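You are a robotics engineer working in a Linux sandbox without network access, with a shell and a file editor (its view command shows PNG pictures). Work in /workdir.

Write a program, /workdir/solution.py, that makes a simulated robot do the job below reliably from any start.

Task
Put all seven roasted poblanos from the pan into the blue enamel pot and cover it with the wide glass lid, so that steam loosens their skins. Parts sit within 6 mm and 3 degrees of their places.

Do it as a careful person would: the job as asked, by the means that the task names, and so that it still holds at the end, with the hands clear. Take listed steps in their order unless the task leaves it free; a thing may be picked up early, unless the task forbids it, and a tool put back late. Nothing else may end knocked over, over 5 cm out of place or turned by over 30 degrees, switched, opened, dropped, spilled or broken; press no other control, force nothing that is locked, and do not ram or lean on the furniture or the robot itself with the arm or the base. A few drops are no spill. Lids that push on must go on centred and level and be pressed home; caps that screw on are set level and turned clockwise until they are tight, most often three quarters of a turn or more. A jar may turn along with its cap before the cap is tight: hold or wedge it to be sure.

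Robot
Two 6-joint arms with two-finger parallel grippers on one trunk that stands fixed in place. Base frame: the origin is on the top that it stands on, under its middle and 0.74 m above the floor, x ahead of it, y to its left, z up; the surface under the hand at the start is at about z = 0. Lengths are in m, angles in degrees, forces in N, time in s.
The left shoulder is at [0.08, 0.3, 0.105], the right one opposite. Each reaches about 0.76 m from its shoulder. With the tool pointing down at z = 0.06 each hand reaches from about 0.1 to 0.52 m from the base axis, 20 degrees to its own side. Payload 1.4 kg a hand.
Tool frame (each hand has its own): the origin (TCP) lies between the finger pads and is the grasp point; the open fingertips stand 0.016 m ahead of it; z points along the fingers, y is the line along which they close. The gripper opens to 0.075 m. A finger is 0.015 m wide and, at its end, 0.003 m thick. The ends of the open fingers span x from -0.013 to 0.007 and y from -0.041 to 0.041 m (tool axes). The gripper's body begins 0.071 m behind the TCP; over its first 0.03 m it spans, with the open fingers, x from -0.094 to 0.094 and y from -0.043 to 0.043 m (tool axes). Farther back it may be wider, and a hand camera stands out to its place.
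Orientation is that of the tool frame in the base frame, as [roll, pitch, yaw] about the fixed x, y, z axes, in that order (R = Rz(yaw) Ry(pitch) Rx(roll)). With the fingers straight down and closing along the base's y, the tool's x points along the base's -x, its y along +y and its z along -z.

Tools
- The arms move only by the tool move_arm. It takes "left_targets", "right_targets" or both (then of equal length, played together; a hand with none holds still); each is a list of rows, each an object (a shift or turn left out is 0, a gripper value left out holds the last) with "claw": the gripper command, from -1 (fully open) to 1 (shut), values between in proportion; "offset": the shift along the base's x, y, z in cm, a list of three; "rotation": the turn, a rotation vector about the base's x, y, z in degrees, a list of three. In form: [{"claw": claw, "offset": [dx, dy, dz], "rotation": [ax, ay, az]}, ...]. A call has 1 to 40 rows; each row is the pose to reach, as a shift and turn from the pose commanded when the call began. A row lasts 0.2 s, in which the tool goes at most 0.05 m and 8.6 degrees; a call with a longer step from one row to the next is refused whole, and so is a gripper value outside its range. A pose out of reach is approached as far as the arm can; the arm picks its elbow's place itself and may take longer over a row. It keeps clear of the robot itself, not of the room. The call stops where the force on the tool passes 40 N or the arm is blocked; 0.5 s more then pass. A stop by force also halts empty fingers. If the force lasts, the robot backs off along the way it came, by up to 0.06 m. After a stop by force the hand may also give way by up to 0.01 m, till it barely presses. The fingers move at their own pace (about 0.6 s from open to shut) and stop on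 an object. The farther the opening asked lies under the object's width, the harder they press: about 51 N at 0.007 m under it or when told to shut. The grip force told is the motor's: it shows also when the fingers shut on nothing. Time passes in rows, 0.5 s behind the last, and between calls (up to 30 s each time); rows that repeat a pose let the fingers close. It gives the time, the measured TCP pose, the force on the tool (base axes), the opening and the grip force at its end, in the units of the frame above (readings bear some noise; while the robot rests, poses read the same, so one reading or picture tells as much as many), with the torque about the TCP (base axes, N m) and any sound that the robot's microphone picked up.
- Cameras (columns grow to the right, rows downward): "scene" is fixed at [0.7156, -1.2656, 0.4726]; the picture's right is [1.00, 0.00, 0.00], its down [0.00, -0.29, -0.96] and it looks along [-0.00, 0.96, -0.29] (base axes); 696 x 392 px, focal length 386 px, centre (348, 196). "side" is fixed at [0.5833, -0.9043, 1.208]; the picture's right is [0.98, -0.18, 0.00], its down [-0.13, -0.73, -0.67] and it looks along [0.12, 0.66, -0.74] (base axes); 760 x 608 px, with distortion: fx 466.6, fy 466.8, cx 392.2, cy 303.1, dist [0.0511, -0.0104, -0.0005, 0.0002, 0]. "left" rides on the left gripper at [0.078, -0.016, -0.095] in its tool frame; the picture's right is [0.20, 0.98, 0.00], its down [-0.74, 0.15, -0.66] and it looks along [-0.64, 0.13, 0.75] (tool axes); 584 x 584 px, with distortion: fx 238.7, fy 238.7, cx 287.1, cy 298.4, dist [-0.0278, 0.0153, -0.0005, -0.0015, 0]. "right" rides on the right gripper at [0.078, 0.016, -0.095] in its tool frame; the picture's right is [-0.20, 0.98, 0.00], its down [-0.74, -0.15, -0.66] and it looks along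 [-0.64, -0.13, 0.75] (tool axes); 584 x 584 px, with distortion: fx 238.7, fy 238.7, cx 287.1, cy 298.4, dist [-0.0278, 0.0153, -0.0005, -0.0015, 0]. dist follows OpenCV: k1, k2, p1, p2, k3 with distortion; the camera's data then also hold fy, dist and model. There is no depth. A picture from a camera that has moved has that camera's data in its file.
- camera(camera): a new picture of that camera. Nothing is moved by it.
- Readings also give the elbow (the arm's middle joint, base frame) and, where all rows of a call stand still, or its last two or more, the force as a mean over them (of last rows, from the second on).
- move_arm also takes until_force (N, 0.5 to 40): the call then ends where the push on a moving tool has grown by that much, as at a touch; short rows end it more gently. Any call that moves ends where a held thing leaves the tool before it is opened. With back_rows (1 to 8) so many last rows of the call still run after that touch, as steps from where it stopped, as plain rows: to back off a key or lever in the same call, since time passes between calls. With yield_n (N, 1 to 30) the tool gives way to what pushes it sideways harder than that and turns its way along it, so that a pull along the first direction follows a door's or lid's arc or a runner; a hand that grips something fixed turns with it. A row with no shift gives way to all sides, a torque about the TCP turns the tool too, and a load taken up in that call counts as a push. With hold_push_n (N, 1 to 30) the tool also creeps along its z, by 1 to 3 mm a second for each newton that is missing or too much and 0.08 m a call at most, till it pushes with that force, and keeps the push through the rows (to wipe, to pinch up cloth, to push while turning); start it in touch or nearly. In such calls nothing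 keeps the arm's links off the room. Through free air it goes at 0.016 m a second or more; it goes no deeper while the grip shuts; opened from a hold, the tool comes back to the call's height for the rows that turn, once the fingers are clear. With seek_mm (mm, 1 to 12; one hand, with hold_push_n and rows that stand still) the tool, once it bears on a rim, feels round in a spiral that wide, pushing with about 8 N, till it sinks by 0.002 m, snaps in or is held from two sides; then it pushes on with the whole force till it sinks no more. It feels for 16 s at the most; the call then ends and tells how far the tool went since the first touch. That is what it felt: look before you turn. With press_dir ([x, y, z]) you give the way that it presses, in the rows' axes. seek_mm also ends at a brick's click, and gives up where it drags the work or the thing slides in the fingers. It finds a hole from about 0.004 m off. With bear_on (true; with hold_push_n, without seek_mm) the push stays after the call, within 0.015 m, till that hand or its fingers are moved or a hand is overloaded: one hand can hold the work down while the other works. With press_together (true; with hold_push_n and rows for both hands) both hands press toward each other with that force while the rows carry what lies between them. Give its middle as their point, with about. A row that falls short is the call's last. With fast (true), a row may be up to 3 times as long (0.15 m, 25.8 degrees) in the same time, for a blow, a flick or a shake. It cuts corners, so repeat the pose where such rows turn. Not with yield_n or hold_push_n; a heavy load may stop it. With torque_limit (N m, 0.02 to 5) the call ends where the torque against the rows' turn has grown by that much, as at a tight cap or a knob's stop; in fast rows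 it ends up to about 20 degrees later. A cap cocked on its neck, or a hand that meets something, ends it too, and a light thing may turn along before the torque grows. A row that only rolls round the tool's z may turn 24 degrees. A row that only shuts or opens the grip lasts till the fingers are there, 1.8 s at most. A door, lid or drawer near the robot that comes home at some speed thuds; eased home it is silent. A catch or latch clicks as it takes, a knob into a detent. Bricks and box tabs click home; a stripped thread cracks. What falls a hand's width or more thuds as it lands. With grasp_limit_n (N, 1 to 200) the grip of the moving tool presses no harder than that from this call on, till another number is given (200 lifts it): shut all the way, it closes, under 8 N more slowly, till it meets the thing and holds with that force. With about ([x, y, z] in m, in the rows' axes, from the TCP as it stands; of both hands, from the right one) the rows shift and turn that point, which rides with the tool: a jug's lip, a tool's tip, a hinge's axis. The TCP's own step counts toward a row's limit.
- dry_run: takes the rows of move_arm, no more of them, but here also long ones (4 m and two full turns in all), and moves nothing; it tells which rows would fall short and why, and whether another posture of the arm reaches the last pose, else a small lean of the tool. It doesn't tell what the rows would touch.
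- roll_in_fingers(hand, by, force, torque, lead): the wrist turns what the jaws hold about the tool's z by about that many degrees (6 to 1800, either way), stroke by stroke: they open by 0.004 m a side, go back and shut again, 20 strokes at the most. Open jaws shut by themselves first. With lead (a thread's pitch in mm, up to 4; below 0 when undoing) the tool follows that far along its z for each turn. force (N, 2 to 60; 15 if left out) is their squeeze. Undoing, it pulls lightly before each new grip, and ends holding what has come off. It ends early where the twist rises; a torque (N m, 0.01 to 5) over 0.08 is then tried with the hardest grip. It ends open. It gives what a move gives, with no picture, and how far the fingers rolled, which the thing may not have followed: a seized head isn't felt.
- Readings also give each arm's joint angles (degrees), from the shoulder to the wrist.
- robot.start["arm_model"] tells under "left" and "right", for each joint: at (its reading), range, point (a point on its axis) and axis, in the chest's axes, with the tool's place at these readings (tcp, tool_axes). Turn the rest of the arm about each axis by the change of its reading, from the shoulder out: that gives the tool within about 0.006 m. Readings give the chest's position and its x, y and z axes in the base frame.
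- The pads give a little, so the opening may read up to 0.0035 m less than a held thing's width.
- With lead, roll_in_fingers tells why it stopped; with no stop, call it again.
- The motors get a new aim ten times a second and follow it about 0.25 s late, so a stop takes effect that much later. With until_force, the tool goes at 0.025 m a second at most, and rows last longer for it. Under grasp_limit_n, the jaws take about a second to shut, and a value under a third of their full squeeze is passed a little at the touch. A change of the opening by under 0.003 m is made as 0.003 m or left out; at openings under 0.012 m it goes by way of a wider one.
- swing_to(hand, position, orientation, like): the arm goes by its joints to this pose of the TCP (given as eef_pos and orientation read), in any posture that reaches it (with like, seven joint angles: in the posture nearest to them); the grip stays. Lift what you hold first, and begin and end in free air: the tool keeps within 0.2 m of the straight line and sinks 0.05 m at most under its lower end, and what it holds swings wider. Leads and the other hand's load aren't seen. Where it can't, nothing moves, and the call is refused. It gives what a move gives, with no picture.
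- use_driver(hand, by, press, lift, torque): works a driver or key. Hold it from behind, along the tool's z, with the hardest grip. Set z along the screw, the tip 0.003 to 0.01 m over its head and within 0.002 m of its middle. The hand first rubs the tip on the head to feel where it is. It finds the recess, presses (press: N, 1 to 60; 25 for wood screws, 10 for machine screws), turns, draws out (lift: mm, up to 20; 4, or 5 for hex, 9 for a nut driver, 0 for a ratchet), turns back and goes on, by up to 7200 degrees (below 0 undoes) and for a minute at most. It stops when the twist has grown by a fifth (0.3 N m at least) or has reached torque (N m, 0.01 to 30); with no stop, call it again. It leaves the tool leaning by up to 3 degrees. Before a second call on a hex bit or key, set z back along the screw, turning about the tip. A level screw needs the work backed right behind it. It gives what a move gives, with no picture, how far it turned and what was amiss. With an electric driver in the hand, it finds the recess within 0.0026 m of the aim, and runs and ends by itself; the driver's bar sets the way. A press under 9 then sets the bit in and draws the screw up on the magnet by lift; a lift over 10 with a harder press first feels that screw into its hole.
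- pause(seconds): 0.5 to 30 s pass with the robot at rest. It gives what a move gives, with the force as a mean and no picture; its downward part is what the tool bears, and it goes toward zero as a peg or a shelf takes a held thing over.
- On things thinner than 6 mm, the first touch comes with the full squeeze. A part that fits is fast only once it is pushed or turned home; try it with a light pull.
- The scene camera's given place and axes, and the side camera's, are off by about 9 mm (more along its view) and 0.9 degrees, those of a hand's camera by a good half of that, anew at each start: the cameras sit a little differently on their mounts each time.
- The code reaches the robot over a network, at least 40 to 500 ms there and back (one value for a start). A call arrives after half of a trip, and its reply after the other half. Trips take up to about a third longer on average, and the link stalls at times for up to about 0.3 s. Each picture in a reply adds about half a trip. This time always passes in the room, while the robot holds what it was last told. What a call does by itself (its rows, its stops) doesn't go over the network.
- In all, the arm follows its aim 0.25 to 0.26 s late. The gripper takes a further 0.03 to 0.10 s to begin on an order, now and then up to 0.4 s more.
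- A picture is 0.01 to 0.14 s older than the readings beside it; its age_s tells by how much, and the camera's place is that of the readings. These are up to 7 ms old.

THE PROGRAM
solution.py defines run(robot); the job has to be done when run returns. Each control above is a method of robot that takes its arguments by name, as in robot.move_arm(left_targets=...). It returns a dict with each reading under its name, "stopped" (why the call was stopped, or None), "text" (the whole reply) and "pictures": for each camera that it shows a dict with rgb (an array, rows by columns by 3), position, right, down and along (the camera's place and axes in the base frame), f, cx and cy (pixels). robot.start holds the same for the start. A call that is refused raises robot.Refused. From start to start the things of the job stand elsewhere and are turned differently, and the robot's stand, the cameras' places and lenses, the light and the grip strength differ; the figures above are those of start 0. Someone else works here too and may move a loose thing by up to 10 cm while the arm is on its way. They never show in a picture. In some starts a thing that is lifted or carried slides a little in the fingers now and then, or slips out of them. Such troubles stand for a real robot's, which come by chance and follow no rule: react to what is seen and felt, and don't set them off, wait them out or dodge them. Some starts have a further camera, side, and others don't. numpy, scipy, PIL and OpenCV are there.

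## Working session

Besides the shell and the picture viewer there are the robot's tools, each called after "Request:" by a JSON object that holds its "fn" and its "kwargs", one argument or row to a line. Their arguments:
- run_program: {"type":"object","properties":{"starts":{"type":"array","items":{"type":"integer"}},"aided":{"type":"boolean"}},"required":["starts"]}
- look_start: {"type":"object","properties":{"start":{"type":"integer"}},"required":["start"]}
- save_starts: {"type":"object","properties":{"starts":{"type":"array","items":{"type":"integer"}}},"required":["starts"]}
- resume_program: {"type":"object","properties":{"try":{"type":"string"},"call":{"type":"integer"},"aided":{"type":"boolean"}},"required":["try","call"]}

Start 0 reads:
clock: 0.0
left_eef_pos: [0.3978, 0.2945, 0.1071]
left_orientation: [-179.3, -0.7, -179.7]
left_ft_force: [-1.2, 0.0, -0.4]
left_wrist_torque: [-0.02, -0.01, 0.02]
left_gripper_width: 0.075
left_grip_force: 0.1
left_joint angles: [0.5, 25.2, 0.0, 77.9, 77.6, 89.3, 0.8]
left_elbow: [0.192, 0.2988, 0.344]
right_eef_pos: [0.195, -0.5229, 0.1286]
right_orientation: [180.0, -0.6, 179.3]
right_ft_force: [-0.4, -0.5, 0.7]
right_wrist_torque: [-0.01, 0.01, 0.03]
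right_gripper_width: 0.075
right_grip_force: 0.1
right_joint angles: [-51.1, 3.4, 0.0, 100.4, 76.5, 90.4, -50.4]
right_elbow: [0.0819, -0.3279, 0.369]
chest position: [-0.0002, 0.0, 0.105]
chest axes: [[1.0, 0.0, 0.0], [0.0, 1.0, 0.0], [0.0, 0.0, 1.0]]
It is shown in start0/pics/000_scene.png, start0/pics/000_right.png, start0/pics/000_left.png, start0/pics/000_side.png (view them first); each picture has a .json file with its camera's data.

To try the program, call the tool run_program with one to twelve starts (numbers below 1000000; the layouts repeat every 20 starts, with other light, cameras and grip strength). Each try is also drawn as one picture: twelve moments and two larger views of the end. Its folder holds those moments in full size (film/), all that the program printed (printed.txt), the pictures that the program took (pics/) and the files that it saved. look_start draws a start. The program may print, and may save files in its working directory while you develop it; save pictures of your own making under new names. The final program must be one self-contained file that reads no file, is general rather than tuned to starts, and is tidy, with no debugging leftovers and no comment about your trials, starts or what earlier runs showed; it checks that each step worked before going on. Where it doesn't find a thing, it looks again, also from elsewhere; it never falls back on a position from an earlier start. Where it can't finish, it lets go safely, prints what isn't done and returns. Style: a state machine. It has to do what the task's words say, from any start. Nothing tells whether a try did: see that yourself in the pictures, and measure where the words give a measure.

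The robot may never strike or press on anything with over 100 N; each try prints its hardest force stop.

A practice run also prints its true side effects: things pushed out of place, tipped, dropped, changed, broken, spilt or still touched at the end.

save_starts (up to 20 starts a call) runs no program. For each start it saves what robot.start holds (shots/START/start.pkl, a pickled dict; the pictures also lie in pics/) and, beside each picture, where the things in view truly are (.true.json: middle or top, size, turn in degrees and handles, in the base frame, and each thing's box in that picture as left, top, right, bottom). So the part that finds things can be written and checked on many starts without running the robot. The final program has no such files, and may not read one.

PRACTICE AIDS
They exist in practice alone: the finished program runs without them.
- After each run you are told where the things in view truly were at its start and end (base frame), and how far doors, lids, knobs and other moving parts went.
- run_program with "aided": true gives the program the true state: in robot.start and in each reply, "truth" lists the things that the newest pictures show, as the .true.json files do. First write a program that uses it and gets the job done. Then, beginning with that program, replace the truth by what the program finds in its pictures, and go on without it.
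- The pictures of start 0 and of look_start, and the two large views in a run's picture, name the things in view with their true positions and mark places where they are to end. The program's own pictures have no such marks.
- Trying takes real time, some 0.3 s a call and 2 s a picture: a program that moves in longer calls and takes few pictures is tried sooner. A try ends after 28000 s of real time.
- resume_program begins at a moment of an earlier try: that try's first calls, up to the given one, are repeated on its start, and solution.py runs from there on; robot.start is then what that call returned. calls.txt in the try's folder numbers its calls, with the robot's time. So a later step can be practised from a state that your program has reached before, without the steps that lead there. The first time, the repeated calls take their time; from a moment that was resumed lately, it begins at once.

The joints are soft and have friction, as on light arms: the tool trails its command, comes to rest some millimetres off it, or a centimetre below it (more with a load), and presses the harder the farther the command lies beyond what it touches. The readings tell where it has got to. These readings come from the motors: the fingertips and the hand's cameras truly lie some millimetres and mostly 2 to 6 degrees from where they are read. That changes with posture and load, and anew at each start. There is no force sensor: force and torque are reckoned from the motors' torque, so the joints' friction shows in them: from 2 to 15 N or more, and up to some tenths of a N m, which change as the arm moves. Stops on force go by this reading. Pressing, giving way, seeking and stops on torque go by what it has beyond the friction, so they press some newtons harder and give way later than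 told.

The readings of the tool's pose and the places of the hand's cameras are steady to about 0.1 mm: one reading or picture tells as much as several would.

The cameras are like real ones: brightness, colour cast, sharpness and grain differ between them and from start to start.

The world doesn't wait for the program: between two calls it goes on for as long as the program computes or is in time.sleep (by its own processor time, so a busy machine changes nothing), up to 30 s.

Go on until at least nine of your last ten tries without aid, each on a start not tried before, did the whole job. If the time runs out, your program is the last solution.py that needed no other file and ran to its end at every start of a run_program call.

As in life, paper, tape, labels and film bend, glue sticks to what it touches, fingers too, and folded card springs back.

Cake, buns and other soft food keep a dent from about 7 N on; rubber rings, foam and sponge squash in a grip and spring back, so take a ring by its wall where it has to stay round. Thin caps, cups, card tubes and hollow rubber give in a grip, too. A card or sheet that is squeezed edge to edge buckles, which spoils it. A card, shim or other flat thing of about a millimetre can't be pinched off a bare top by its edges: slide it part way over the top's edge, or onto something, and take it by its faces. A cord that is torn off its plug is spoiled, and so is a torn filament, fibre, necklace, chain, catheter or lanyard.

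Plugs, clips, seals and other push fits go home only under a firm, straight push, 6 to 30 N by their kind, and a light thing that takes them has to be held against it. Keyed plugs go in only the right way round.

```bash
cd /workdir; ls -laR . | head -50; cat start0/pics/*.json; nproc; free -g; python3 -c "import cv2, numpy, scipy; print(cv2.__version__, numpy.__version__, scipy.__version__)"; pip list 2>/dev/null
```

```text
.:
total 16
drwxr-xr-x  4 agent agent 4096 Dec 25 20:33 .
drwxr-xr-x 22 root  root  4096 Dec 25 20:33 ..
drwxr-xr-x  2 agent agent 4096 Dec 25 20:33 pics
drwxr-xr-x  3 agent agent 4096 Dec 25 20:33 start0

./pics:
total 8
drwxr-xr-x 2 agent agent 4096 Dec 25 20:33 .
drwxr-xr-x 4 agent agent 4096 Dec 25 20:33 ..

./start0:
total 12
drwxr-xr-x 3 agent agent 4096 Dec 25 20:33 .
drwxr-xr-x 4 agent agent 4096 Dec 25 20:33 ..
drwxr-xr-x 2 agent agent 4096 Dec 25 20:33 pics

./start0/pics:
total 2052
drwxr-xr-x 2 agent agent   4096 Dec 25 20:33 .
drwxr-xr-x 3 agent agent   4096 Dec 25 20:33 ..
-rw-r--r-- 1 agent agent    277 Jan  1  1970 000_left.json
-rw-r--r-- 1 agent agent 479663 Jan  1  1970 000_left.png
-rw-r--r-- 1 agent agent    281 Jan  1  1970 000_right.json
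-rw-r--r-- 1 agent agent 450687 Jan  1  1970 000_right.png
-rw-r--r-- 1 agent agent    194 Jan  1  1970 000_scene.json
-rw-r--r-- 1 agent agent 416199 Jan  1  1970 000_scene.png
-rw-r--r-- 1 agent agent    274 Jan  1  1970 000_side.json
-rw-r--r-- 1 agent agent 719411 Jan  1  1970 000_side.png
{"position": [0.321, 0.2794, 0.2046], "right": [-0.2079, 0.9781, -0.0071], "down": [0.7458, 0.1632, 0.6459], "along": [0.6329, 0.129, -0.7634], "f": 238.7, "cx": 287.1, "cy": 298.4, "fy": 238.7, "dist": [-0.0278, 0.0153, -0.0005, -0.0015, 0], "model": "radial", "age_s": 0.023}{"position": [0.1182, -0.5047, 0.2249], "right": [0.2143, 0.9768, -0.0003], "down": [0.7435, -0.1629, 0.6486], "along": [0.6335, -0.1392, -0.7611], "f": 238.7, "cx": 287.1, "cy": 298.4, "fy": 238.7, "dist": [-0.0278, 0.0153, -0.0005, -0.0015, 0], "model": "radial", "age_s": 0.028}{"position": [0.7156, -1.2656, 0.4726], "right": [1.0, 0.003, 0.0], "down": [0.0009, -0.2941, -0.9558], "along": [-0.0029, 0.9558, -0.2941], "f": 385.7, "cx": 348.0, "cy": 196.0, "age_s": 0.025}{"position": [0.5833, -0.9043, 1.208], "right": [0.9842, -0.1771, 0.0], "down": [-0.1311, -0.7283, -0.6726], "along": [0.1191, 0.662, -0.74], "f": 466.6, "cx": 392.2, "cy": 303.1, "fy": 466.8, "dist": [0.0511, -0.0104, -0.0005, 0.0002, 0], "model": "radial", "age_s": 0.047}2
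               total        used        free      shared  buff/cache   available
Mem:               3           0           3           0           0           3
Swap:              0           0           0
4.12.0 2.3.5 1.16.1
```

View /workdir/start0/pics/000_scene.png

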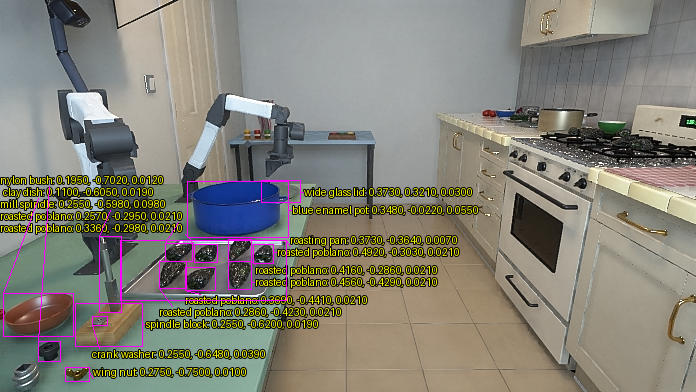

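View /workdir/start0/pics/000_side.png

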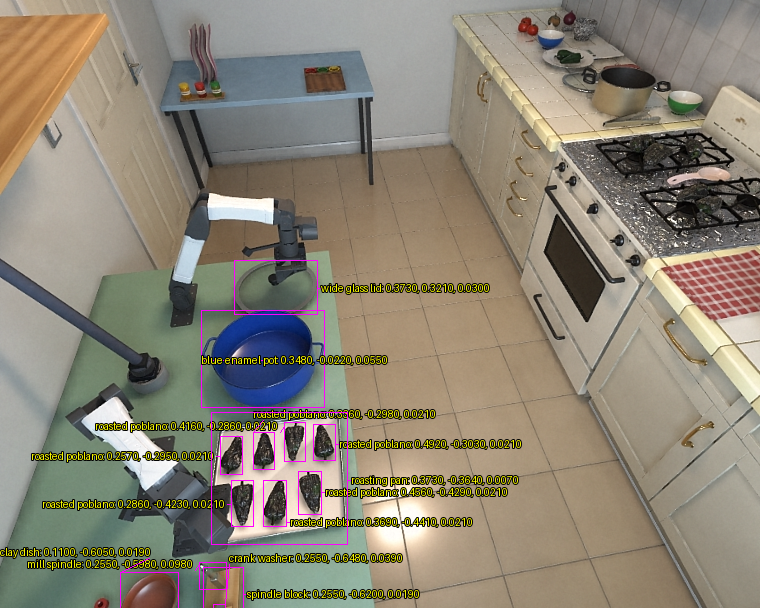

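View /workdir/start0/pics/000_left.png

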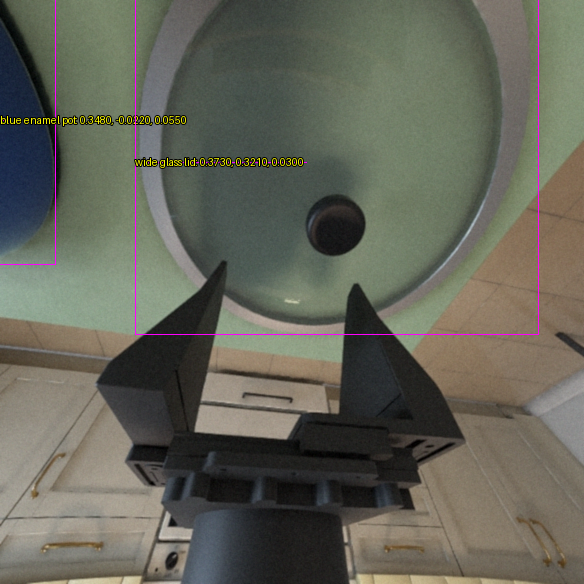

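View /workdir/start0/pics/000_right.png

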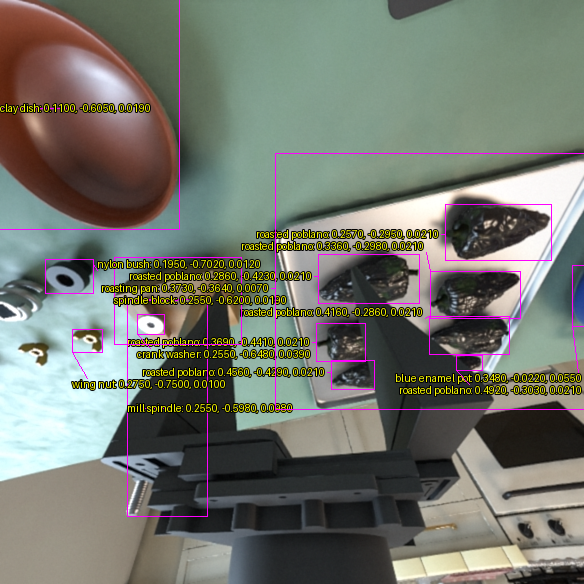

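Request:
{"fn": "save_starts", "kwargs": {
  "starts": [0,1,2,3,4,5,6,7,8,9,10,11,12,13,14,15,16,17,18,19]
}}

```text
shots/0: start.pkl, pics/000_scene.true.json, pics/000_right.true.json, pics/000_left.true.json, pics/000_side.true.json
shots/1: start.pkl, pics/000_scene.true.json, pics/000_right.true.json, pics/000_left.true.json, pics/000_side.true.json
shots/2: start.pkl, pics/000_scene.true.json, pics/000_right.true.json, pics/000_left.true.json, pics/000_side.true.json
shots/3: start.pkl, pics/000_scene.true.json, pics/000_right.true.json, pics/000_left.true.json, pics/000_side.true.json
shots/4: start.pkl, pics/000_scene.true.json, pics/000_right.true.json, pics/000_left.true.json, pics/000_side.true.json
shots/5: start.pkl, pics/000_scene.true.json, pics/000_right.true.json, pics/000_left.true.json, pics/000_side.true.json
shots/6: start.pkl, pics/000_scene.true.json, pics/000_right.true.json, pics/000_left.true.json, pics/000_side.true.json
shots/7: start.pkl, pics/000_scene.true.json, pics/000_right.true.json, pics/000_left.true.json, pics/000_side.true.json
shots/8: start.pkl, pics/000_scene.true.json, pics/000_right.true.json, pics/000_left.true.json, pics/000_side.true.json
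shots/9: start.pkl, pics/000_scene.true.json, pics/000_right.true.json, pics/000_left.true.json, pics/000_side.true.json
shots/10: start.pkl, pics/000_scene.true.json, pics/000_right.true.json, pics/000_left.true.json, pics/000_side.true.json
shots/11: start.pkl, pics/000_scene.true.json, pics/000_right.true.json, pics/000_left.true.json, pics/000_side.true.json
shots/12: start.pkl, pics/000_scene.true.json, pics/000_right.true.json, pics/000_left.true.json, pics/000_side.true.json
shots/13: start.pkl, pics/000_scene.true.json, pics/000_right.true.json, pics/000_left.true.json, pics/000_side.true.json
shots/14: start.pkl, pics/000_scene.true.json, pics/000_right.true.json, pics/000_left.true.json, pics/000_side.true.json
shots/15: start.pkl, pics/000_scene.true.json, pics/000_right.true.json, pics/000_left.true.json, pics/000_side.true.json
shots/16: start.pkl, pics/000_scene.true.json, pics/000_right.true.json, pics/000_left.true.json, pics/000_side.true.json
shots/17: start.pkl, pics/000_scene.true.json, pics/000_right.true.json, pics/000_left.true.json, pics/000_side.true.json
shots/18: start.pkl, pics/000_scene.true.json, pics/000_right.true.json, pics/000_left.true.json, pics/000_side.true.json
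shots/19: start.pkl, pics/000_scene.true.json, pics/000_right.true.json, pics/000_left.true.json, pics/000_side.true.json
```

```bash
cd /workdir; ls -R shots/0 shots/1; cat shots/0/pics/000_side.true.json; echo; python3 -c "
import pickle
s=pickle.load(open('shots/0/start.pkl','rb'))
for k,v in s.items():
    if k=='pictures':
        for c,p in v.items(): print(c,{a:(b if a!='rgb' else b.shape) for a,b in p.items()})
    else: print(k,repr(v))
"
```

```text
shots/0:
pics
start.pkl

shots/0/pics:
000_left.json
000_left.png
000_left.true.json
000_right.json
000_right.png
000_right.true.json
000_scene.json
000_scene.png
000_scene.true.json
000_side.json
000_side.png
000_side.true.json

shots/1:
pics
start.pkl

shots/1/pics:
000_left.json
000_left.png
000_left.true.json
000_right.json
000_right.png
000_right.true.json
000_scene.json
000_scene.png
000_scene.true.json
000_side.json
000_side.png
000_side.true.json
{"time_s": 0.0, "things": [{"name": "blue enamel pot", "centre": [0.348, -0.022, 0.055], "size": [0.353, 0.284, 0.11], "yaw": 166.0, "tilt": 0, "foot_top_z": [0.0, 0.11], "box": [201, 310, 324, 407]}, {"name": "roasted poblano", "centre": [0.492, -0.303, 0.021], "size": [0.033, 0.053, 0.111], "yaw": -157.0, "tilt": 90, "foot_top_z": [0.004, 0.037], "box": [313, 424, 335, 460]}, {"name": "roasted poblano", "centre": [0.416, -0.286, 0.021], "size": [0.033, 0.053, 0.111], "yaw": 11.0, "tilt": 90, "foot_top_z": [0.004, 0.037], "box": [284, 422, 305, 461]}, {"name": "roasted poblano", "centre": [0.336, -0.298, 0.021], "size": [0.033, 0.053, 0.111], "yaw": -160.0, "tilt": 90, "foot_top_z": [0.004, 0.037], "box": [253, 432, 274, 469]}, {"name": "roasted poblano", "centre": [0.257, -0.295, 0.021], "size": [0.033, 0.053, 0.111], "yaw": -170.0, "tilt": 90, "foot_top_z": [0.004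, 0.037], "box": [220, 436, 242, 474]}, {"name": "roasted poblano", "centre": [0.456, -0.429, 0.021], "size": [0.033, 0.053, 0.111], "yaw": 26.0, "tilt": 90, "foot_top_z": [0.004, 0.037], "box": [298, 471, 321, 514]}, {"name": "roasted poblano", "centre": [0.369, -0.441, 0.021], "size": [0.033, 0.053, 0.111], "yaw": -171.0, "tilt": 90, "foot_top_z": [0.004, 0.037], "box": [263, 480, 286, 526]}, {"name": "roasted poblano", "centre": [0.286, -0.423, 0.021], "size": [0.033, 0.053, 0.111], "yaw": 21.0, "tilt": 90, "foot_top_z": [0.004, 0.037], "box": [231, 480, 253, 526]}, {"name": "wide glass lid", "centre": [0.373, 0.321, 0.03], "size": [0.29, 0.29, 0.06], "yaw": 94.0, "tilt": 0, "foot_top_z": [0.0, 0.06], "handles": [[0.373, 0.321, 0.052]], "box": [234, 260, 317, 314]}, {"name": "mill spindle", "centre": [0.255, -0.598, 0.098], "size": [0.014, 0.014, 0.182], "yaw": 90.0, "tilt": 0, "foot_top_z": [0.007, 0.189], "box": [199, 562, 226, 589]}, {"name": "spindle block", "centre": [0.255, -0.62, 0.019], "size": [0.1, 0.07, 0.037], "yaw": 90.0, "tilt": 0, "foot_top_z": [0.0, 0.037], "box": [203, 567, 243, 618]}, {"name": "crank washer", "centre": [0.255, -0.648, 0.039], "size": [0.024, 0.024, 0.003], "yaw": 90.0, "tilt": 0, "foot_top_z": [0.037, 0.04], "box": [213, 604, 225, 618]}, {"name": "clay dish", "centre": [0.11, -0.605, 0.019], "size": [0.11, 0.107, 0.039], "yaw": 90.0, "tilt": 0, "foot_top_z": [0.0, 0.039], "box": [120, 572, 178, 620]}, {"name": "nylon bush", "centre": [0.195, -0.702, 0.012], "size": [0.03, 0.029, 0.024], "yaw": 90.0, "tilt": 0, "foot_top_z": [0.0, 0.024]}, {"name": "roasting pan", "centre": [0.373, -0.364, 0.007], "size": [0.3, 0.33, 0.014], "yaw": 88.0, "tilt": 0, "foot_top_z": [0.0, 0.014], "box": [211, 412, 347, 544]}, {"name": "wing nut", "centre":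 [0.275, -0.75, 0.01], "size": [0.034, 0.014, 0.019], "yaw": -170.0, "tilt": 0, "foot_top_z": [0.0, 0.019]}]}
stopped None
text 'clock: 0.0\nleft_eef_pos: [0.3978, 0.2945, 0.1071]\nleft_orientation: [-179.3, -0.7, -179.7]\nleft_ft_force: [-1.2, 0.0, -0.4]\nleft_wrist_torque: [-0.02, -0.01, 0.02]\nleft_gripper_width: 0.075\nleft_grip_force: 0.1\nleft_joint angles: [0.5, 25.2, 0.0, 77.9, 77.6, 89.3, 0.8]\nleft_elbow: [0.192, 0.2988, 0.344]\nright_eef_pos: [0.195, -0.5229, 0.1286]\nright_orientation: [180.0, -0.6, 179.3]\nright_ft_force: [-0.4, -0.5, 0.7]\nright_wrist_torque: [-0.01, 0.01, 0.03]\nright_gripper_width: 0.075\nright_grip_force: 0.1\nright_joint angles: [-51.1, 3.4, 0.0, 100.4, 76.5, 90.4, -50.4]\nright_elbow: [0.0819, -0.3279, 0.369]\nchest position: [-0.0002, 0.0, 0.105]\nchest axes: [[1.0, 0.0, 0.0], [0.0, 1.0, 0.0], [0.0, 0.0, 1.0]]'
clock 0.0
left_eef_pos [0.3978, 0.2945, 0.1071]
left_orientation [-179.3, -0.7, -179.7]
left_ft_force [-1.2, 0.0, -0.4]
left_wrist_torque [-0.02, -0.01, 0.02]
left_gripper_width 0.075
left_grip_force 0.1
left_joint angles [0.5, 25.2, 0.0, 77.9, 77.6, 89.3, 0.8]
left_elbow [0.192, 0.2988, 0.344]
right_eef_pos [0.195, -0.5229, 0.1286]
right_orientation [180.0, -0.6, 179.3]
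right_ft_force [-0.4, -0.5, 0.7]
right_wrist_torque [-0.01, 0.01, 0.03]
right_gripper_width 0.075
right_grip_force 0.1
right_joint angles [-51.1, 3.4, 0.0, 100.4, 76.5, 90.4, -50.4]
right_elbow [0.0819, -0.3279, 0.369]
chest position [-0.0002, 0.0, 0.105]
chest axes [[1.0, 0.0, 0.0], [0.0, 1.0, 0.0], [0.0, 0.0, 1.0]]
scene {'position': array([ 0.7156, -1.2656,  0.4726]), 'right': array([1.   , 0.003, 0.   ]), 'down': array([ 9.000e-04, -2.941e-01, -9.558e-01]), 'along': array([-0.0029,  0.9558, -0.2941]), 'f': 385.7, 'cx': 348.0, 'cy': 196.0, 'age_s': 0.025, 'rgb': (392, 696, 3)}
right {'position': array([ 0.1182, -0.5047,  0.2249]), 'right': array([ 2.143e-01,  9.768e-01, -3.000e-04]), 'down': array([ 0.7435, -0.1629,  0.6486]), 'along': array([ 0.6335, -0.1392, -0.7611]), 'f': 238.7, 'cx': 287.1, 'cy': 298.4, 'fy': 238.7, 'dist': array([-0.0278,  0.0153, -0.0005, -0.0015,  0.    ]), 'model': 'radial', 'age_s': 0.028, 'rgb': (584, 584, 3)}
left {'position': array([0.321 , 0.2794, 0.2046]), 'right': array([-0.2079,  0.9781, -0.0071]), 'down': array([0.7458, 0.1632, 0.6459]), 'along': array([ 0.6329,  0.129 , -0.7634]), 'f': 238.7, 'cx': 287.1, 'cy': 298.4, 'fy': 238.7, 'dist': array([-0.0278,  0.0153, -0.0005, -0.0015,  0.    ]), 'model': 'radial', 'age_s': 0.023, 'rgb': (584, 584, 3)}
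side {'position': array([ 0.5833, -0.9043,  1.208 ]), 'right': array([ 0.9842, -0.1771,  0.    ]), 'down': array([-0.1311, -0.7283, -0.6726]), 'along': array([ 0.1191,  0.662 , -0.74  ]), 'f': 466.6, 'cx': 392.2, 'cy': 303.1, 'fy': 466.8, 'dist': array([ 0.0511, -0.0104, -0.0005,  0.0002,  0.    ]), 'model': 'radial', 'age_s': 0.047, 'rgb': (608, 760, 3)}
arm_model {'left': {'at': [0.5, 25.2, 0.0, 77.87, 77.61, 89.31, 0.76], 'range': [[-148.0, 173.0], [-88.0, 118.0], [0.0, 0.0], [2.0, 175.0], [-88.0, 88.0], [2.0, 178.0], [-118.0, 118.0]], 'point': [[0.06, 0.3, -0.0409], [0.08, 0.2998, 0.0], [0.08, 0.2998, 0.0], [0.1924, 0.2988, 0.2389], [0.4446, 0.2966, 0.242], [0.4832, 0.2963, 0.1675], [0.4433, 0.2962, 0.1327]], 'axis': [[0.0, 0.0, -1.0], [0.0088, 1.0, 0.0], [0.0, 0.0, 0.0], [0.0088, 1.0, 0.0], [0.0088, 1.0, 0.0], [0.9999, -0.0088, -0.0118], [0.012, 0.0119, 0.9999]], 'slides': [False, False, False, False, False, False, False], 'tcp': [0.3978, 0.2944, 0.0022], 'tool_axes': [[-0.9999, -0.0045, 0.012], [-0.0047, 0.9999, -0.0118], [-0.012, -0.0119, -0.9999]]}, 'right': {'at': [-51.07, 3.37, 0.0, 100.43, 76.55, 90.45, -50.37], 'range': [[-148.0, 173.0], [-88.0, 118.0], [0.0, 0.0], [2.0, 175.0], [-88.0, 88.0], [2.0, 178.0], [-118.0, 118.0]], 'point': [[0.06, -0.3, -0.0409], [0.0726, -0.3155, 0.0], [0.0726, -0.3155, 0.0], [0.0823, -0.3276, 0.2636], [0.2409, -0.5238, 0.2634], [0.2654, -0.5542, 0.1892], [0.2402, -0.5235, 0.1541]], 'axis': [[0.0, 0.0, 1.0], [0.7779, 0.6284, 0.0], [0.0, 0.0, 0.0], [0.7779, 0.6284, 0.0], [0.7779, 0.6284, 0.0], [-0.6284, 0.7779, 0.0061], [-0.0099, -0.0002, -1.0]], 'slides': [False, False, False, False, False, False, False], 'tcp': [0.1949, -0.523, 0.0236], 'tool_axes': [[-0.9999, 0.0121, 0.0099], [0.0121, 0.9999, -0.0003], [-0.0099, -0.0002, -1.0]]}}
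```

```bash
cd /workdir; mkdir -p dev; cat > dev/summ.py <<'E'
import pickle,json,glob,sys
import numpy as np
for i in map(int,sys.argv[1:]):
    s=pickle.load(open(f'shots/{i}/start.pkl','rb'))
    th={}
    for f in glob.glob(f'shots/{i}/pics/*.true.json'):
        for t in json.load(open(f))['things']:
            th[(t['name'],tuple(t['centre']))]=t
    print('==',i,list(s['pictures']), 'L',s['left_eef_pos'],'R',s['right_eef_pos'], 'scene',s['pictures']['scene']['position'], s['pictures']['scene']['f'], 'side', s['pictures'].get('side',{}).get('position'))
    for k,t in sorted(th.items()):
        print('   ',t['name'],t['centre'],t['size'],t['yaw'],t['foot_top_z'],t.get('handles',''))
E
python3 dev/summ.py 0 1 2 3 4 5 6 7 8 9
```

```text
== 0 ['scene', 'right', 'left', 'side'] L [0.3978, 0.2945, 0.1071] R [0.195, -0.5229, 0.1286] scene [ 0.7156 -1.2656  0.4726] 385.7 side [ 0.5833 -0.9043  1.208 ]
    blue enamel pot [0.348, -0.022, 0.055] [0.353, 0.284, 0.11] 166.0 [0.0, 0.11] 
    clay dish [0.11, -0.605, 0.019] [0.11, 0.107, 0.039] 90.0 [0.0, 0.039] 
    crank washer [0.255, -0.648, 0.039] [0.024, 0.024, 0.003] 90.0 [0.037, 0.04] 
    mill spindle [0.255, -0.598, 0.098] [0.014, 0.014, 0.182] 90.0 [0.007, 0.189] 
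    nylon bush [0.195, -0.702, 0.012] [0.03, 0.029, 0.024] 90.0 [0.0, 0.024] 
    roasted poblano [0.257, -0.295, 0.021] [0.033, 0.053, 0.111] -170.0 [0.004, 0.037] 
    roasted poblano [0.286, -0.423, 0.021] [0.033, 0.053, 0.111] 21.0 [0.004, 0.037] 
    roasted poblano [0.336, -0.298, 0.021] [0.033, 0.053, 0.111] -160.0 [0.004, 0.037] 
    roasted poblano [0.369, -0.441, 0.021] [0.033, 0.053, 0.111] -171.0 [0.004, 0.037] 
    roasted poblano [0.416, -0.286, 0.021] [0.033, 0.053, 0.111] 11.0 [0.004, 0.037] 
    roasted poblano [0.456, -0.429, 0.021] [0.033, 0.053, 0.111] 26.0 [0.004, 0.037] 
    roasted poblano [0.492, -0.303, 0.021] [0.033, 0.053, 0.111] -157.0 [0.004, 0.037] 
    roasting pan [0.373, -0.364, 0.007] [0.3, 0.33, 0.014] 88.0 [0.0, 0.014] 
    spindle block [0.255, -0.62, 0.019] [0.1, 0.07, 0.037] 90.0 [0.0, 0.037] 
    wide glass lid [0.373, 0.321, 0.03] [0.29, 0.29, 0.06] 94.0 [0.0, 0.06] [[0.373, 0.321, 0.052]]
    wing nut [0.275, -0.75, 0.01] [0.034, 0.014, 0.019] -170.0 [0.0, 0.019] 
== 1 ['scene', 'right', 'left', 'side'] L [0.3973, 0.2939, 0.116] R [0.3983, -0.2949, 0.123] scene [ 1.8572 -0.9426  0.8462] 338.2 side [1.7085 1.9826 1.0705]
    blue enamel pot [0.4, 0.13, 0.055] [0.353, 0.284, 0.11] 165.0 [0.0, 0.11] 
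    clay dish [0.16, -0.455, 0.019] [0.11, 0.107, 0.039] 90.0 [0.0, 0.039] 
    crank grip [0.193, -0.64, 0.021] [0.028, 0.028, 0.042] 90.0 [0.0, 0.042] 
    feed worm [0.255, -0.615, 0.017] [0.034, 0.034, 0.034] 90.0 [0.0, 0.034] 
    mill spindle [0.305, -0.448, 0.098] [0.014, 0.014, 0.182] 90.0 [0.007, 0.189] 
    nylon bush [0.245, -0.552, 0.012] [0.03, 0.029, 0.024] 90.0 [0.0, 0.024] 
    roasted poblano [0.3, -0.136, 0.021] [0.033, 0.053, 0.111] -168.0 [0.004, 0.037] 
    roasted poblano [0.334, -0.263, 0.021] [0.033, 0.053, 0.111] 23.0 [0.004, 0.037] 
    roasted poblano [0.379, -0.136, 0.021] [0.033, 0.053, 0.111] -158.0 [0.004, 0.037] 
    roasted poblano [0.417, -0.278, 0.021] [0.033, 0.053, 0.111] -169.0 [0.004, 0.037] 
    roasted poblano [0.459, -0.121, 0.021] [0.033, 0.053, 0.111] 13.0 [0.004, 0.037] 
    roasted poblano [0.504, -0.262, 0.021] [0.033, 0.053, 0.111] 28.0 [0.004, 0.037] 
    roasted poblano [0.536, -0.136, 0.021] [0.033, 0.053, 0.111] -155.0 [0.004, 0.037] 
    roasting pan [0.419, -0.2, 0.007] [0.3, 0.33, 0.014] 90.0 [0.0, 0.014] 
    spindle block [0.305, -0.47, 0.019] [0.1, 0.07, 0.037] 90.0 [0.0, 0.037] 
    wide glass lid [0.427, 0.466, 0.03] [0.29, 0.29, 0.06] 90.0 [0.0, 0.06] [[0.427, 0.466, 0.052]]
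== 2 ['scene', 'right', 'left', 'side'] L [0.3981, 0.2945, 0.111] R [0.3996, -0.2951, 0.1273] scene [ 1.617  -1.1354  0.8151] 338.6 side [1.6387 1.5694 1.3416]
    blue enamel pot [0.35, -0.02, 0.055] [0.353, 0.284, 0.11] 165.0 [0.0, 0.11] 
    clay dish [0.11, -0.605, 0.019] [0.11, 0.107, 0.039] 90.0 [0.0, 0.039] 
    corn husk tamale [0.301, -0.152, -0.284] [0.041, 0.032, 0.12] 90.0 [-0.344, -0.224] 
    mill spindle [0.255, -0.598, 0.098] [0.014, 0.014, 0.182] 90.0 [0.007, 0.189] 
    roasted poblano [0.257, -0.293, 0.021] [0.033, 0.053, 0.111] -170.0 [0.004, 0.037] 
    roasted poblano [0.287, -0.42, 0.021] [0.033, 0.053, 0.111] 21.0 [0.004, 0.037] 
    roasted poblano [0.336, -0.295, 0.021] [0.033, 0.053, 0.111] -160.0 [0.004, 0.037] 
    roasted poblano [0.369, -0.438, 0.021] [0.033, 0.053, 0.111] -171.0 [0.004, 0.037] 
    roasted poblano [0.416, -0.282, 0.021] [0.033, 0.053, 0.111] 11.0 [0.004, 0.037] 
    roasted poblano [0.456, -0.425, 0.021] [0.033, 0.053, 0.111] 26.0 [0.004, 0.037] 
    roasted poblano [0.492, -0.3, 0.021] [0.033, 0.053, 0.111] -157.0 [0.004, 0.037] 
    roasting pan [0.374, -0.361, 0.007] [0.3, 0.33, 0.014] 88.0 [0.0, 0.014] 
    slotted divider [0.283, 0.27, -0.31] [0.176, 0.003, 0.07] 90.0 [-0.345, -0.275] 
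    slotted divider [0.319, 0.27, -0.31] [0.176, 0.003, 0.07] 90.0 [-0.345, -0.275] 
    spindle block [0.255, -0.62, 0.019] [0.1, 0.07, 0.037] 90.0 [0.0, 0.037] 
    wide glass lid [0.37, 0.327, 0.03] [0.29, 0.29, 0.06] 90.0 [0.0, 0.06] [[0.37, 0.327, 0.052]]
== 3 ['scene', 'right', 'left', 'side'] L [0.398, 0.2948, 0.1146] R [0.3989, -0.2938, 0.122] scene [ 0.4674 -1.1191  0.4771] 394.1 side [1.5103 1.6833 1.4002]
    blue enamel pot [0.286, 0.088, 0.055] [0.353, 0.284, 0.11] 180.0 [0.0, 0.11] 
    clay dish [0.06, -0.505, 0.019] [0.11, 0.107, 0.039] 90.0 [0.0, 0.039] 
    crank washer [0.205, -0.548, 0.039] [0.024, 0.024, 0.003] 90.0 [0.037, 0.04] 
    mill spindle [0.205, -0.498, 0.098] [0.014, 0.014, 0.182] 90.0 [0.007, 0.189] 
    nylon bush [0.145, -0.602, 0.012] [0.03, 0.029, 0.024] 90.0 [0.0, 0.024] 
    roasted poblano [0.216, -0.197, 0.021] [0.033, 0.053, 0.111] -169.0 [0.004, 0.037] 
    roasted poblano [0.251, -0.323, 0.021] [0.033, 0.053, 0.111] 23.0 [0.004, 0.037] 
    roasted poblano [0.296, -0.197, 0.021] [0.033, 0.053, 0.111] -159.0 [0.004, 0.037] 
    roasted poblano [0.333, -0.339, 0.021] [0.033, 0.053, 0.111] -170.0 [0.004, 0.037] 
    roasted poblano [0.376, -0.182, 0.021] [0.033, 0.053, 0.111] 13.0 [0.004, 0.037] 
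    roasted poblano [0.42, -0.323, 0.021] [0.033, 0.053, 0.111] 28.0 [0.004, 0.037] 
    roasted poblano [0.452, -0.197, 0.021] [0.033, 0.053, 0.111] -156.0 [0.004, 0.037] 
    roasting pan [0.335, -0.261, 0.007] [0.3, 0.33, 0.014] 90.0 [0.0, 0.014] 
    spindle block [0.205, -0.52, 0.019] [0.1, 0.07, 0.037] 90.0 [0.0, 0.037] 
    wide glass lid [0.331, 0.428, 0.03] [0.29, 0.29, 0.06] 86.0 [0.0, 0.06] [[0.331, 0.428, 0.052]]
== 4 ['scene', 'right', 'left', 'side'] L [0.398, 0.2942, 0.1108] R [0.3989, -0.2946, 0.1214] scene [ 1.6722 -1.1199  0.5999] 333.2 side [1.9329 1.2512 1.5478]
    blue enamel pot [0.343, 0.08, 0.055] [0.353, 0.284, 0.11] 168.0 [0.0, 0.11] 
    clay dish [0.11, -0.505, 0.019] [0.11, 0.107, 0.039] 90.0 [0.0, 0.039] 
    corn husk tamale [0.301, 0.152, -0.284] [0.041, 0.032, 0.12] 90.0 [-0.344, -0.224] 
    mill spindle [0.255, -0.498, 0.098] [0.014, 0.014, 0.182] 90.0 [0.007, 0.189] 
    nylon bush [0.195, -0.602, 0.012] [0.03, 0.029, 0.024] 90.0 [0.0, 0.024] 
    roasted poblano [0.259, -0.191, 0.021] [0.033, 0.053, 0.111] -174.0 [0.004, 0.037] 
    roasted poblano [0.282, -0.321, 0.021] [0.033, 0.053, 0.111] 18.0 [0.004, 0.037] 
    roasted poblano [0.338, -0.199, 0.021] [0.033, 0.053, 0.111] -164.0 [0.004, 0.037] 
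    roasted poblano [0.363, -0.343, 0.021] [0.033, 0.053, 0.111] -175.0 [0.004, 0.037] 
    roasted poblano [0.419, -0.191, 0.021] [0.033, 0.053, 0.111] 8.0 [0.004, 0.037] 
    roasted poblano [0.45, -0.336, 0.021] [0.033, 0.053, 0.111] 23.0 [0.004, 0.037] 
    roasted poblano [0.494, -0.213, 0.021] [0.033, 0.053, 0.111] -161.0 [0.004, 0.037] 
    roasting pan [0.372, -0.266, 0.007] [0.3, 0.33, 0.014] 85.0 [0.0, 0.014] 
    spindle block [0.255, -0.52, 0.019] [0.1, 0.07, 0.037] 90.0 [0.0, 0.037] 
    wide glass lid [0.387, 0.433, 0.03] [0.29, 0.29, 0.06] 89.0 [0.0, 0.06] [[0.387, 0.433, 0.052]]
    wing nut [0.275, -0.65, 0.01] [0.034, 0.014, 0.019] -170.0 [0.0, 0.019] 
== 5 ['scene', 'right', 'left', 'side'] L [0.3975, 0.295, 0.1144] R [0.3982, -0.2954, 0.1219] scene [ 1.8718 -1.0068  0.6947] 342.1 side [ 2.1297 -0.4645  1.2622]
    blue enamel pot [0.35, 0.08, 0.055] [0.353, 0.284, 0.11] 165.0 [0.0, 0.11] 
    clay dish [0.11, -0.505, 0.019] [0.11, 0.107, 0.039] 90.0 [0.0, 0.039] 
    corn husk tamale [0.301, 0.152, -0.284] [0.041, 0.032, 0.12] 90.0 [-0.344, -0.224] 
    feed worm [0.205, -0.665, 0.017] [0.034, 0.034, 0.034] 90.0 [0.0, 0.034] 
    mill spindle [0.255, -0.498, 0.098] [0.014, 0.014, 0.182] 90.0 [0.007, 0.189] 
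    nylon bush [0.195, -0.602, 0.012] [0.03, 0.029, 0.024] 90.0 [0.0, 0.024] 
    roasted poblano [0.252, -0.191, 0.021] [0.033, 0.053, 0.111] -168.0 [0.004, 0.037] 
    roasted poblano [0.287, -0.318, 0.021] [0.033, 0.053, 0.111] 23.0 [0.004, 0.037] 
    roasted poblano [0.332, -0.191, 0.021] [0.033, 0.053, 0.111] -158.0 [0.004, 0.037] 
    roasted poblano [0.37, -0.333, 0.021] [0.033, 0.053, 0.111] -169.0 [0.004, 0.037] 
    roasted poblano [0.412, -0.175, 0.021] [0.033, 0.053, 0.111] 13.0 [0.004, 0.037] 
    roasted poblano [0.456, -0.317, 0.021] [0.033, 0.053, 0.111] 28.0 [0.004, 0.037] 
    roasted poblano [0.488, -0.191, 0.021] [0.033, 0.053, 0.111] -155.0 [0.004, 0.037] 
    roasting pan [0.371, -0.255, 0.007] [0.3, 0.33, 0.014] 90.0 [0.0, 0.014] 
    spindle block [0.255, -0.52, 0.019] [0.1, 0.07, 0.037] 90.0 [0.0, 0.037] 
    wide glass lid [0.374, 0.427, 0.03] [0.29, 0.29, 0.06] 89.0 [0.0, 0.06] [[0.374, 0.427, 0.052]]
== 6 ['scene', 'right', 'left', 'side'] L [0.3976, 0.2943, 0.1134] R [0.3983, -0.2955, 0.1217] scene [ 0.2328 -1.3611  0.6083] 538.5 side [1.5742 2.0612 1.5261]
    blue enamel pot [0.35, 0.08, 0.055] [0.353, 0.284, 0.11] 165.0 [0.0, 0.11] 
    clay dish [0.11, -0.505, 0.019] [0.11, 0.107, 0.039] 90.0 [0.0, 0.039] 
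    crank washer [0.255, -0.548, 0.039] [0.024, 0.024, 0.003] 90.0 [0.037, 0.04] 
    feed worm [0.205, -0.665, 0.017] [0.034, 0.034, 0.034] 90.0 [0.0, 0.034] 
    mill spindle [0.255, -0.498, 0.098] [0.014, 0.014, 0.182] 90.0 [0.007, 0.189] 
    roasted poblano [0.251, -0.185, 0.021] [0.033, 0.053, 0.111] -169.0 [0.004, 0.037] 
    roasted poblano [0.285, -0.312, 0.021] [0.033, 0.053, 0.111] 23.0 [0.004, 0.037] 
    roasted poblano [0.331, -0.186, 0.021] [0.033, 0.053, 0.111] -159.0 [0.004, 0.037] 
    roasted poblano [0.368, -0.327, 0.021] [0.033, 0.053, 0.111] -170.0 [0.004, 0.037] 
    roasted poblano [0.411, -0.17, 0.021] [0.033, 0.053, 0.111] 13.0 [0.004, 0.037] 
    roasted poblano [0.455, -0.312, 0.021] [0.033, 0.053, 0.111] 28.0 [0.004, 0.037] 
    roasted poblano [0.487, -0.186, 0.021] [0.033, 0.053, 0.111] -156.0 [0.004, 0.037] 
    roasting pan [0.37, -0.25, 0.007] [0.3, 0.33, 0.014] 90.0 [0.0, 0.014] 
    slotted divider [0.319, 0.37, -0.31] [0.176, 0.003, 0.07] 90.0 [-0.345, -0.275] 
    spindle block [0.255, -0.52, 0.019] [0.1, 0.07, 0.037] 90.0 [0.0, 0.037] 
    wide glass lid [0.37, 0.419, 0.03] [0.29, 0.29, 0.06] 91.0 [0.0, 0.06] [[0.37, 0.419, 0.052]]
== 7 ['scene', 'right', 'left', 'side'] L [0.3985, 0.295, 0.1159] R [0.3977, -0.2946, 0.123] scene [ 1.9296 -0.9578  0.7102] 339.5 side [ 1.9451 -0.5426  1.3472]
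    blue enamel pot [0.4, 0.13, 0.055] [0.353, 0.284, 0.11] 165.0 [0.0, 0.11] 
    clay dish [0.16, -0.455, 0.019] [0.11, 0.107, 0.039] 90.0 [0.0, 0.039] 
    crank washer [0.305, -0.498, 0.039] [0.024, 0.024, 0.003] 90.0 [0.037, 0.04] 
    mill spindle [0.305, -0.448, 0.098] [0.014, 0.014, 0.182] 90.0 [0.007, 0.189] 
    nylon bush [0.245, -0.552, 0.012] [0.03, 0.029, 0.024] 90.0 [0.0, 0.024] 
    roasted poblano [0.311, -0.137, 0.021] [0.033, 0.053, 0.111] -169.0 [0.004, 0.037] 
    roasted poblano [0.344, -0.264, 0.021] [0.033, 0.053, 0.111] 22.0 [0.004, 0.037] 
    roasted poblano [0.391, -0.138, 0.021] [0.033, 0.053, 0.111] -159.0 [0.004, 0.037] 
    roasted poblano [0.426, -0.28, 0.021] [0.033, 0.053, 0.111] -170.0 [0.004, 0.037] 
    roasted poblano [0.471, -0.124, 0.021] [0.033, 0.053, 0.111] 12.0 [0.004, 0.037] 
    roasted poblano [0.513, -0.267, 0.021] [0.033, 0.053, 0.111] 27.0 [0.004, 0.037] 
    roasted poblano [0.547, -0.141, 0.021] [0.033, 0.053, 0.111] -156.0 [0.004, 0.037] 
    roasting pan [0.429, -0.203, 0.007] [0.3, 0.33, 0.014] 89.0 [0.0, 0.014] 
    spindle block [0.305, -0.47, 0.019] [0.1, 0.07, 0.037] 90.0 [0.0, 0.037] 
    wide glass lid [0.444, 0.472, 0.03] [0.29, 0.29, 0.06] 95.0 [0.0, 0.06] [[0.444, 0.472, 0.052]]
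    wing nut [0.325, -0.6, 0.01] [0.034, 0.014, 0.019] -170.0 [0.0, 0.019] 
== 8 ['scene', 'right', 'left', 'side'] L [0.3969, 0.2936, 0.1065] R [0.3981, -0.2946, 0.1213] scene [ 2.0251 -0.8418  0.8849] 351.2 side [1.3092 1.7883 1.3582]
    blue enamel pot [0.35, 0.08, 0.055] [0.353, 0.284, 0.11] 165.0 [0.0, 0.11] 
    clay dish [0.11, -0.505, 0.019] [0.11, 0.107, 0.039] 90.0 [0.0, 0.039] 
    corn husk tamale [0.301, 0.152, -0.284] [0.041, 0.032, 0.12] 90.0 [-0.344, -0.224] 
    feed worm [0.205, -0.665, 0.017] [0.034, 0.034, 0.034] 90.0 [0.0, 0.034] 
    mill spindle [0.255, -0.498, 0.098] [0.014, 0.014, 0.182] 90.0 [0.007, 0.189] 
    nylon bush [0.195, -0.602, 0.012] [0.03, 0.029, 0.024] 90.0 [0.0, 0.024] 
    roasted poblano [0.258, -0.198, 0.021] [0.033, 0.053, 0.111] -169.0 [0.004, 0.037] 
    roasted poblano [0.292, -0.325, 0.021] [0.033, 0.053, 0.111] 23.0 [0.004, 0.037] 
    roasted poblano [0.337, -0.198, 0.021] [0.033, 0.053, 0.111] -159.0 [0.004, 0.037] 
    roasted poblano [0.374, -0.34, 0.021] [0.033, 0.053, 0.111] -170.0 [0.004, 0.037] 
    roasted poblano [0.417, -0.183, 0.021] [0.033, 0.053, 0.111] 13.0 [0.004, 0.037] 
    roasted poblano [0.461, -0.325, 0.021] [0.033, 0.053, 0.111] 28.0 [0.004, 0.037] 
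    roasted poblano [0.494, -0.198, 0.021] [0.033, 0.053, 0.111] -156.0 [0.004, 0.037] 
    roasting pan [0.377, -0.262, 0.007] [0.3, 0.33, 0.014] 90.0 [0.0, 0.014] 
    spindle block [0.255, -0.52, 0.019] [0.1, 0.07, 0.037] 90.0 [0.0, 0.037] 
    wide glass lid [0.368, 0.433, 0.03] [0.29, 0.29, 0.06] 91.0 [0.0, 0.06] [[0.368, 0.433, 0.052]]
== 9 ['scene', 'right', 'left', 'side'] L [0.3974, 0.2942, 0.1142] R [0.3979, -0.2945, 0.1219] scene [ 1.4852 -1.2685  0.5268] 338.6 side [ 0.8522 -1.0252  1.1231]
    blue enamel pot [0.4, -0.02, 0.055] [0.353, 0.284, 0.11] 165.0 [0.0, 0.11] 
    clay dish [0.16, -0.605, 0.019] [0.11, 0.107, 0.039] 90.0 [0.0, 0.039] 
    crank washer [0.305, -0.648, 0.039] [0.024, 0.024, 0.003] 90.0 [0.037, 0.04] 
    mill spindle [0.305, -0.598, 0.098] [0.014, 0.014, 0.182] 90.0 [0.007, 0.189] 
    roasted poblano [0.305, -0.292, 0.021] [0.033, 0.053, 0.111] -169.0 [0.004, 0.037] 
    roasted poblano [0.339, -0.419, 0.021] [0.033, 0.053, 0.111] 23.0 [0.004, 0.037] 
    roasted poblano [0.385, -0.292, 0.021] [0.033, 0.053, 0.111] -159.0 [0.004, 0.037] 
    roasted poblano [0.422, -0.434, 0.021] [0.033, 0.053, 0.111] -170.0 [0.004, 0.037] 
    roasted poblano [0.465, -0.277, 0.021] [0.033, 0.053, 0.111] 13.0 [0.004, 0.037] 
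    roasted poblano [0.508, -0.419, 0.021] [0.033, 0.053, 0.111] 28.0 [0.004, 0.037] 
    roasted poblano [0.541, -0.293, 0.021] [0.033, 0.053, 0.111] -156.0 [0.004, 0.037] 
    roasting pan [0.424, -0.357, 0.007] [0.3, 0.33, 0.014] 90.0 [0.0, 0.014] 
    slotted divider [0.333, 0.27, -0.31] [0.176, 0.003, 0.07] 90.0 [-0.345, -0.275] 
    slotted divider [0.369, 0.27, -0.31] [0.176, 0.003, 0.07] 90.0 [-0.345, -0.275] 
    spindle block [0.305, -0.62, 0.019] [0.1, 0.07, 0.037] 90.0 [0.0, 0.037] 
    wide glass lid [0.437, 0.326, 0.03] [0.29, 0.29, 0.06] 95.0 [0.0, 0.06] [[0.437, 0.326, 0.052]]
```

```bash
cd /workdir; python3 - <<'E'
import pickle, numpy as np, cv2
for cam,(w,h),nc in [('scene',(464,261),4),('side',(380,304),5),('left',(380,380),5),('right',(380,380),5)]:
    ims=[]
    for i in range(20):
        s=pickle.load(open(f'shots/{i}/start.pkl','rb'))
        if cam in s['pictures']:
            im=cv2.resize(s['pictures'][cam]['rgb'][...,::-1],(w,h),interpolation=cv2.INTER_AREA).copy()
        else: im=np.zeros((h,w,3),np.uint8)
        cv2.putText(im,str(i),(5,20),0,0.7,(0,255,255),2)
        ims.append(im)
    cv2.imwrite(f'dev/all_{cam}.png',np.vstack([np.hstack(ims[r:r+nc]) for r in range(0,20,nc)]))
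E
```

```text
(no output)
```

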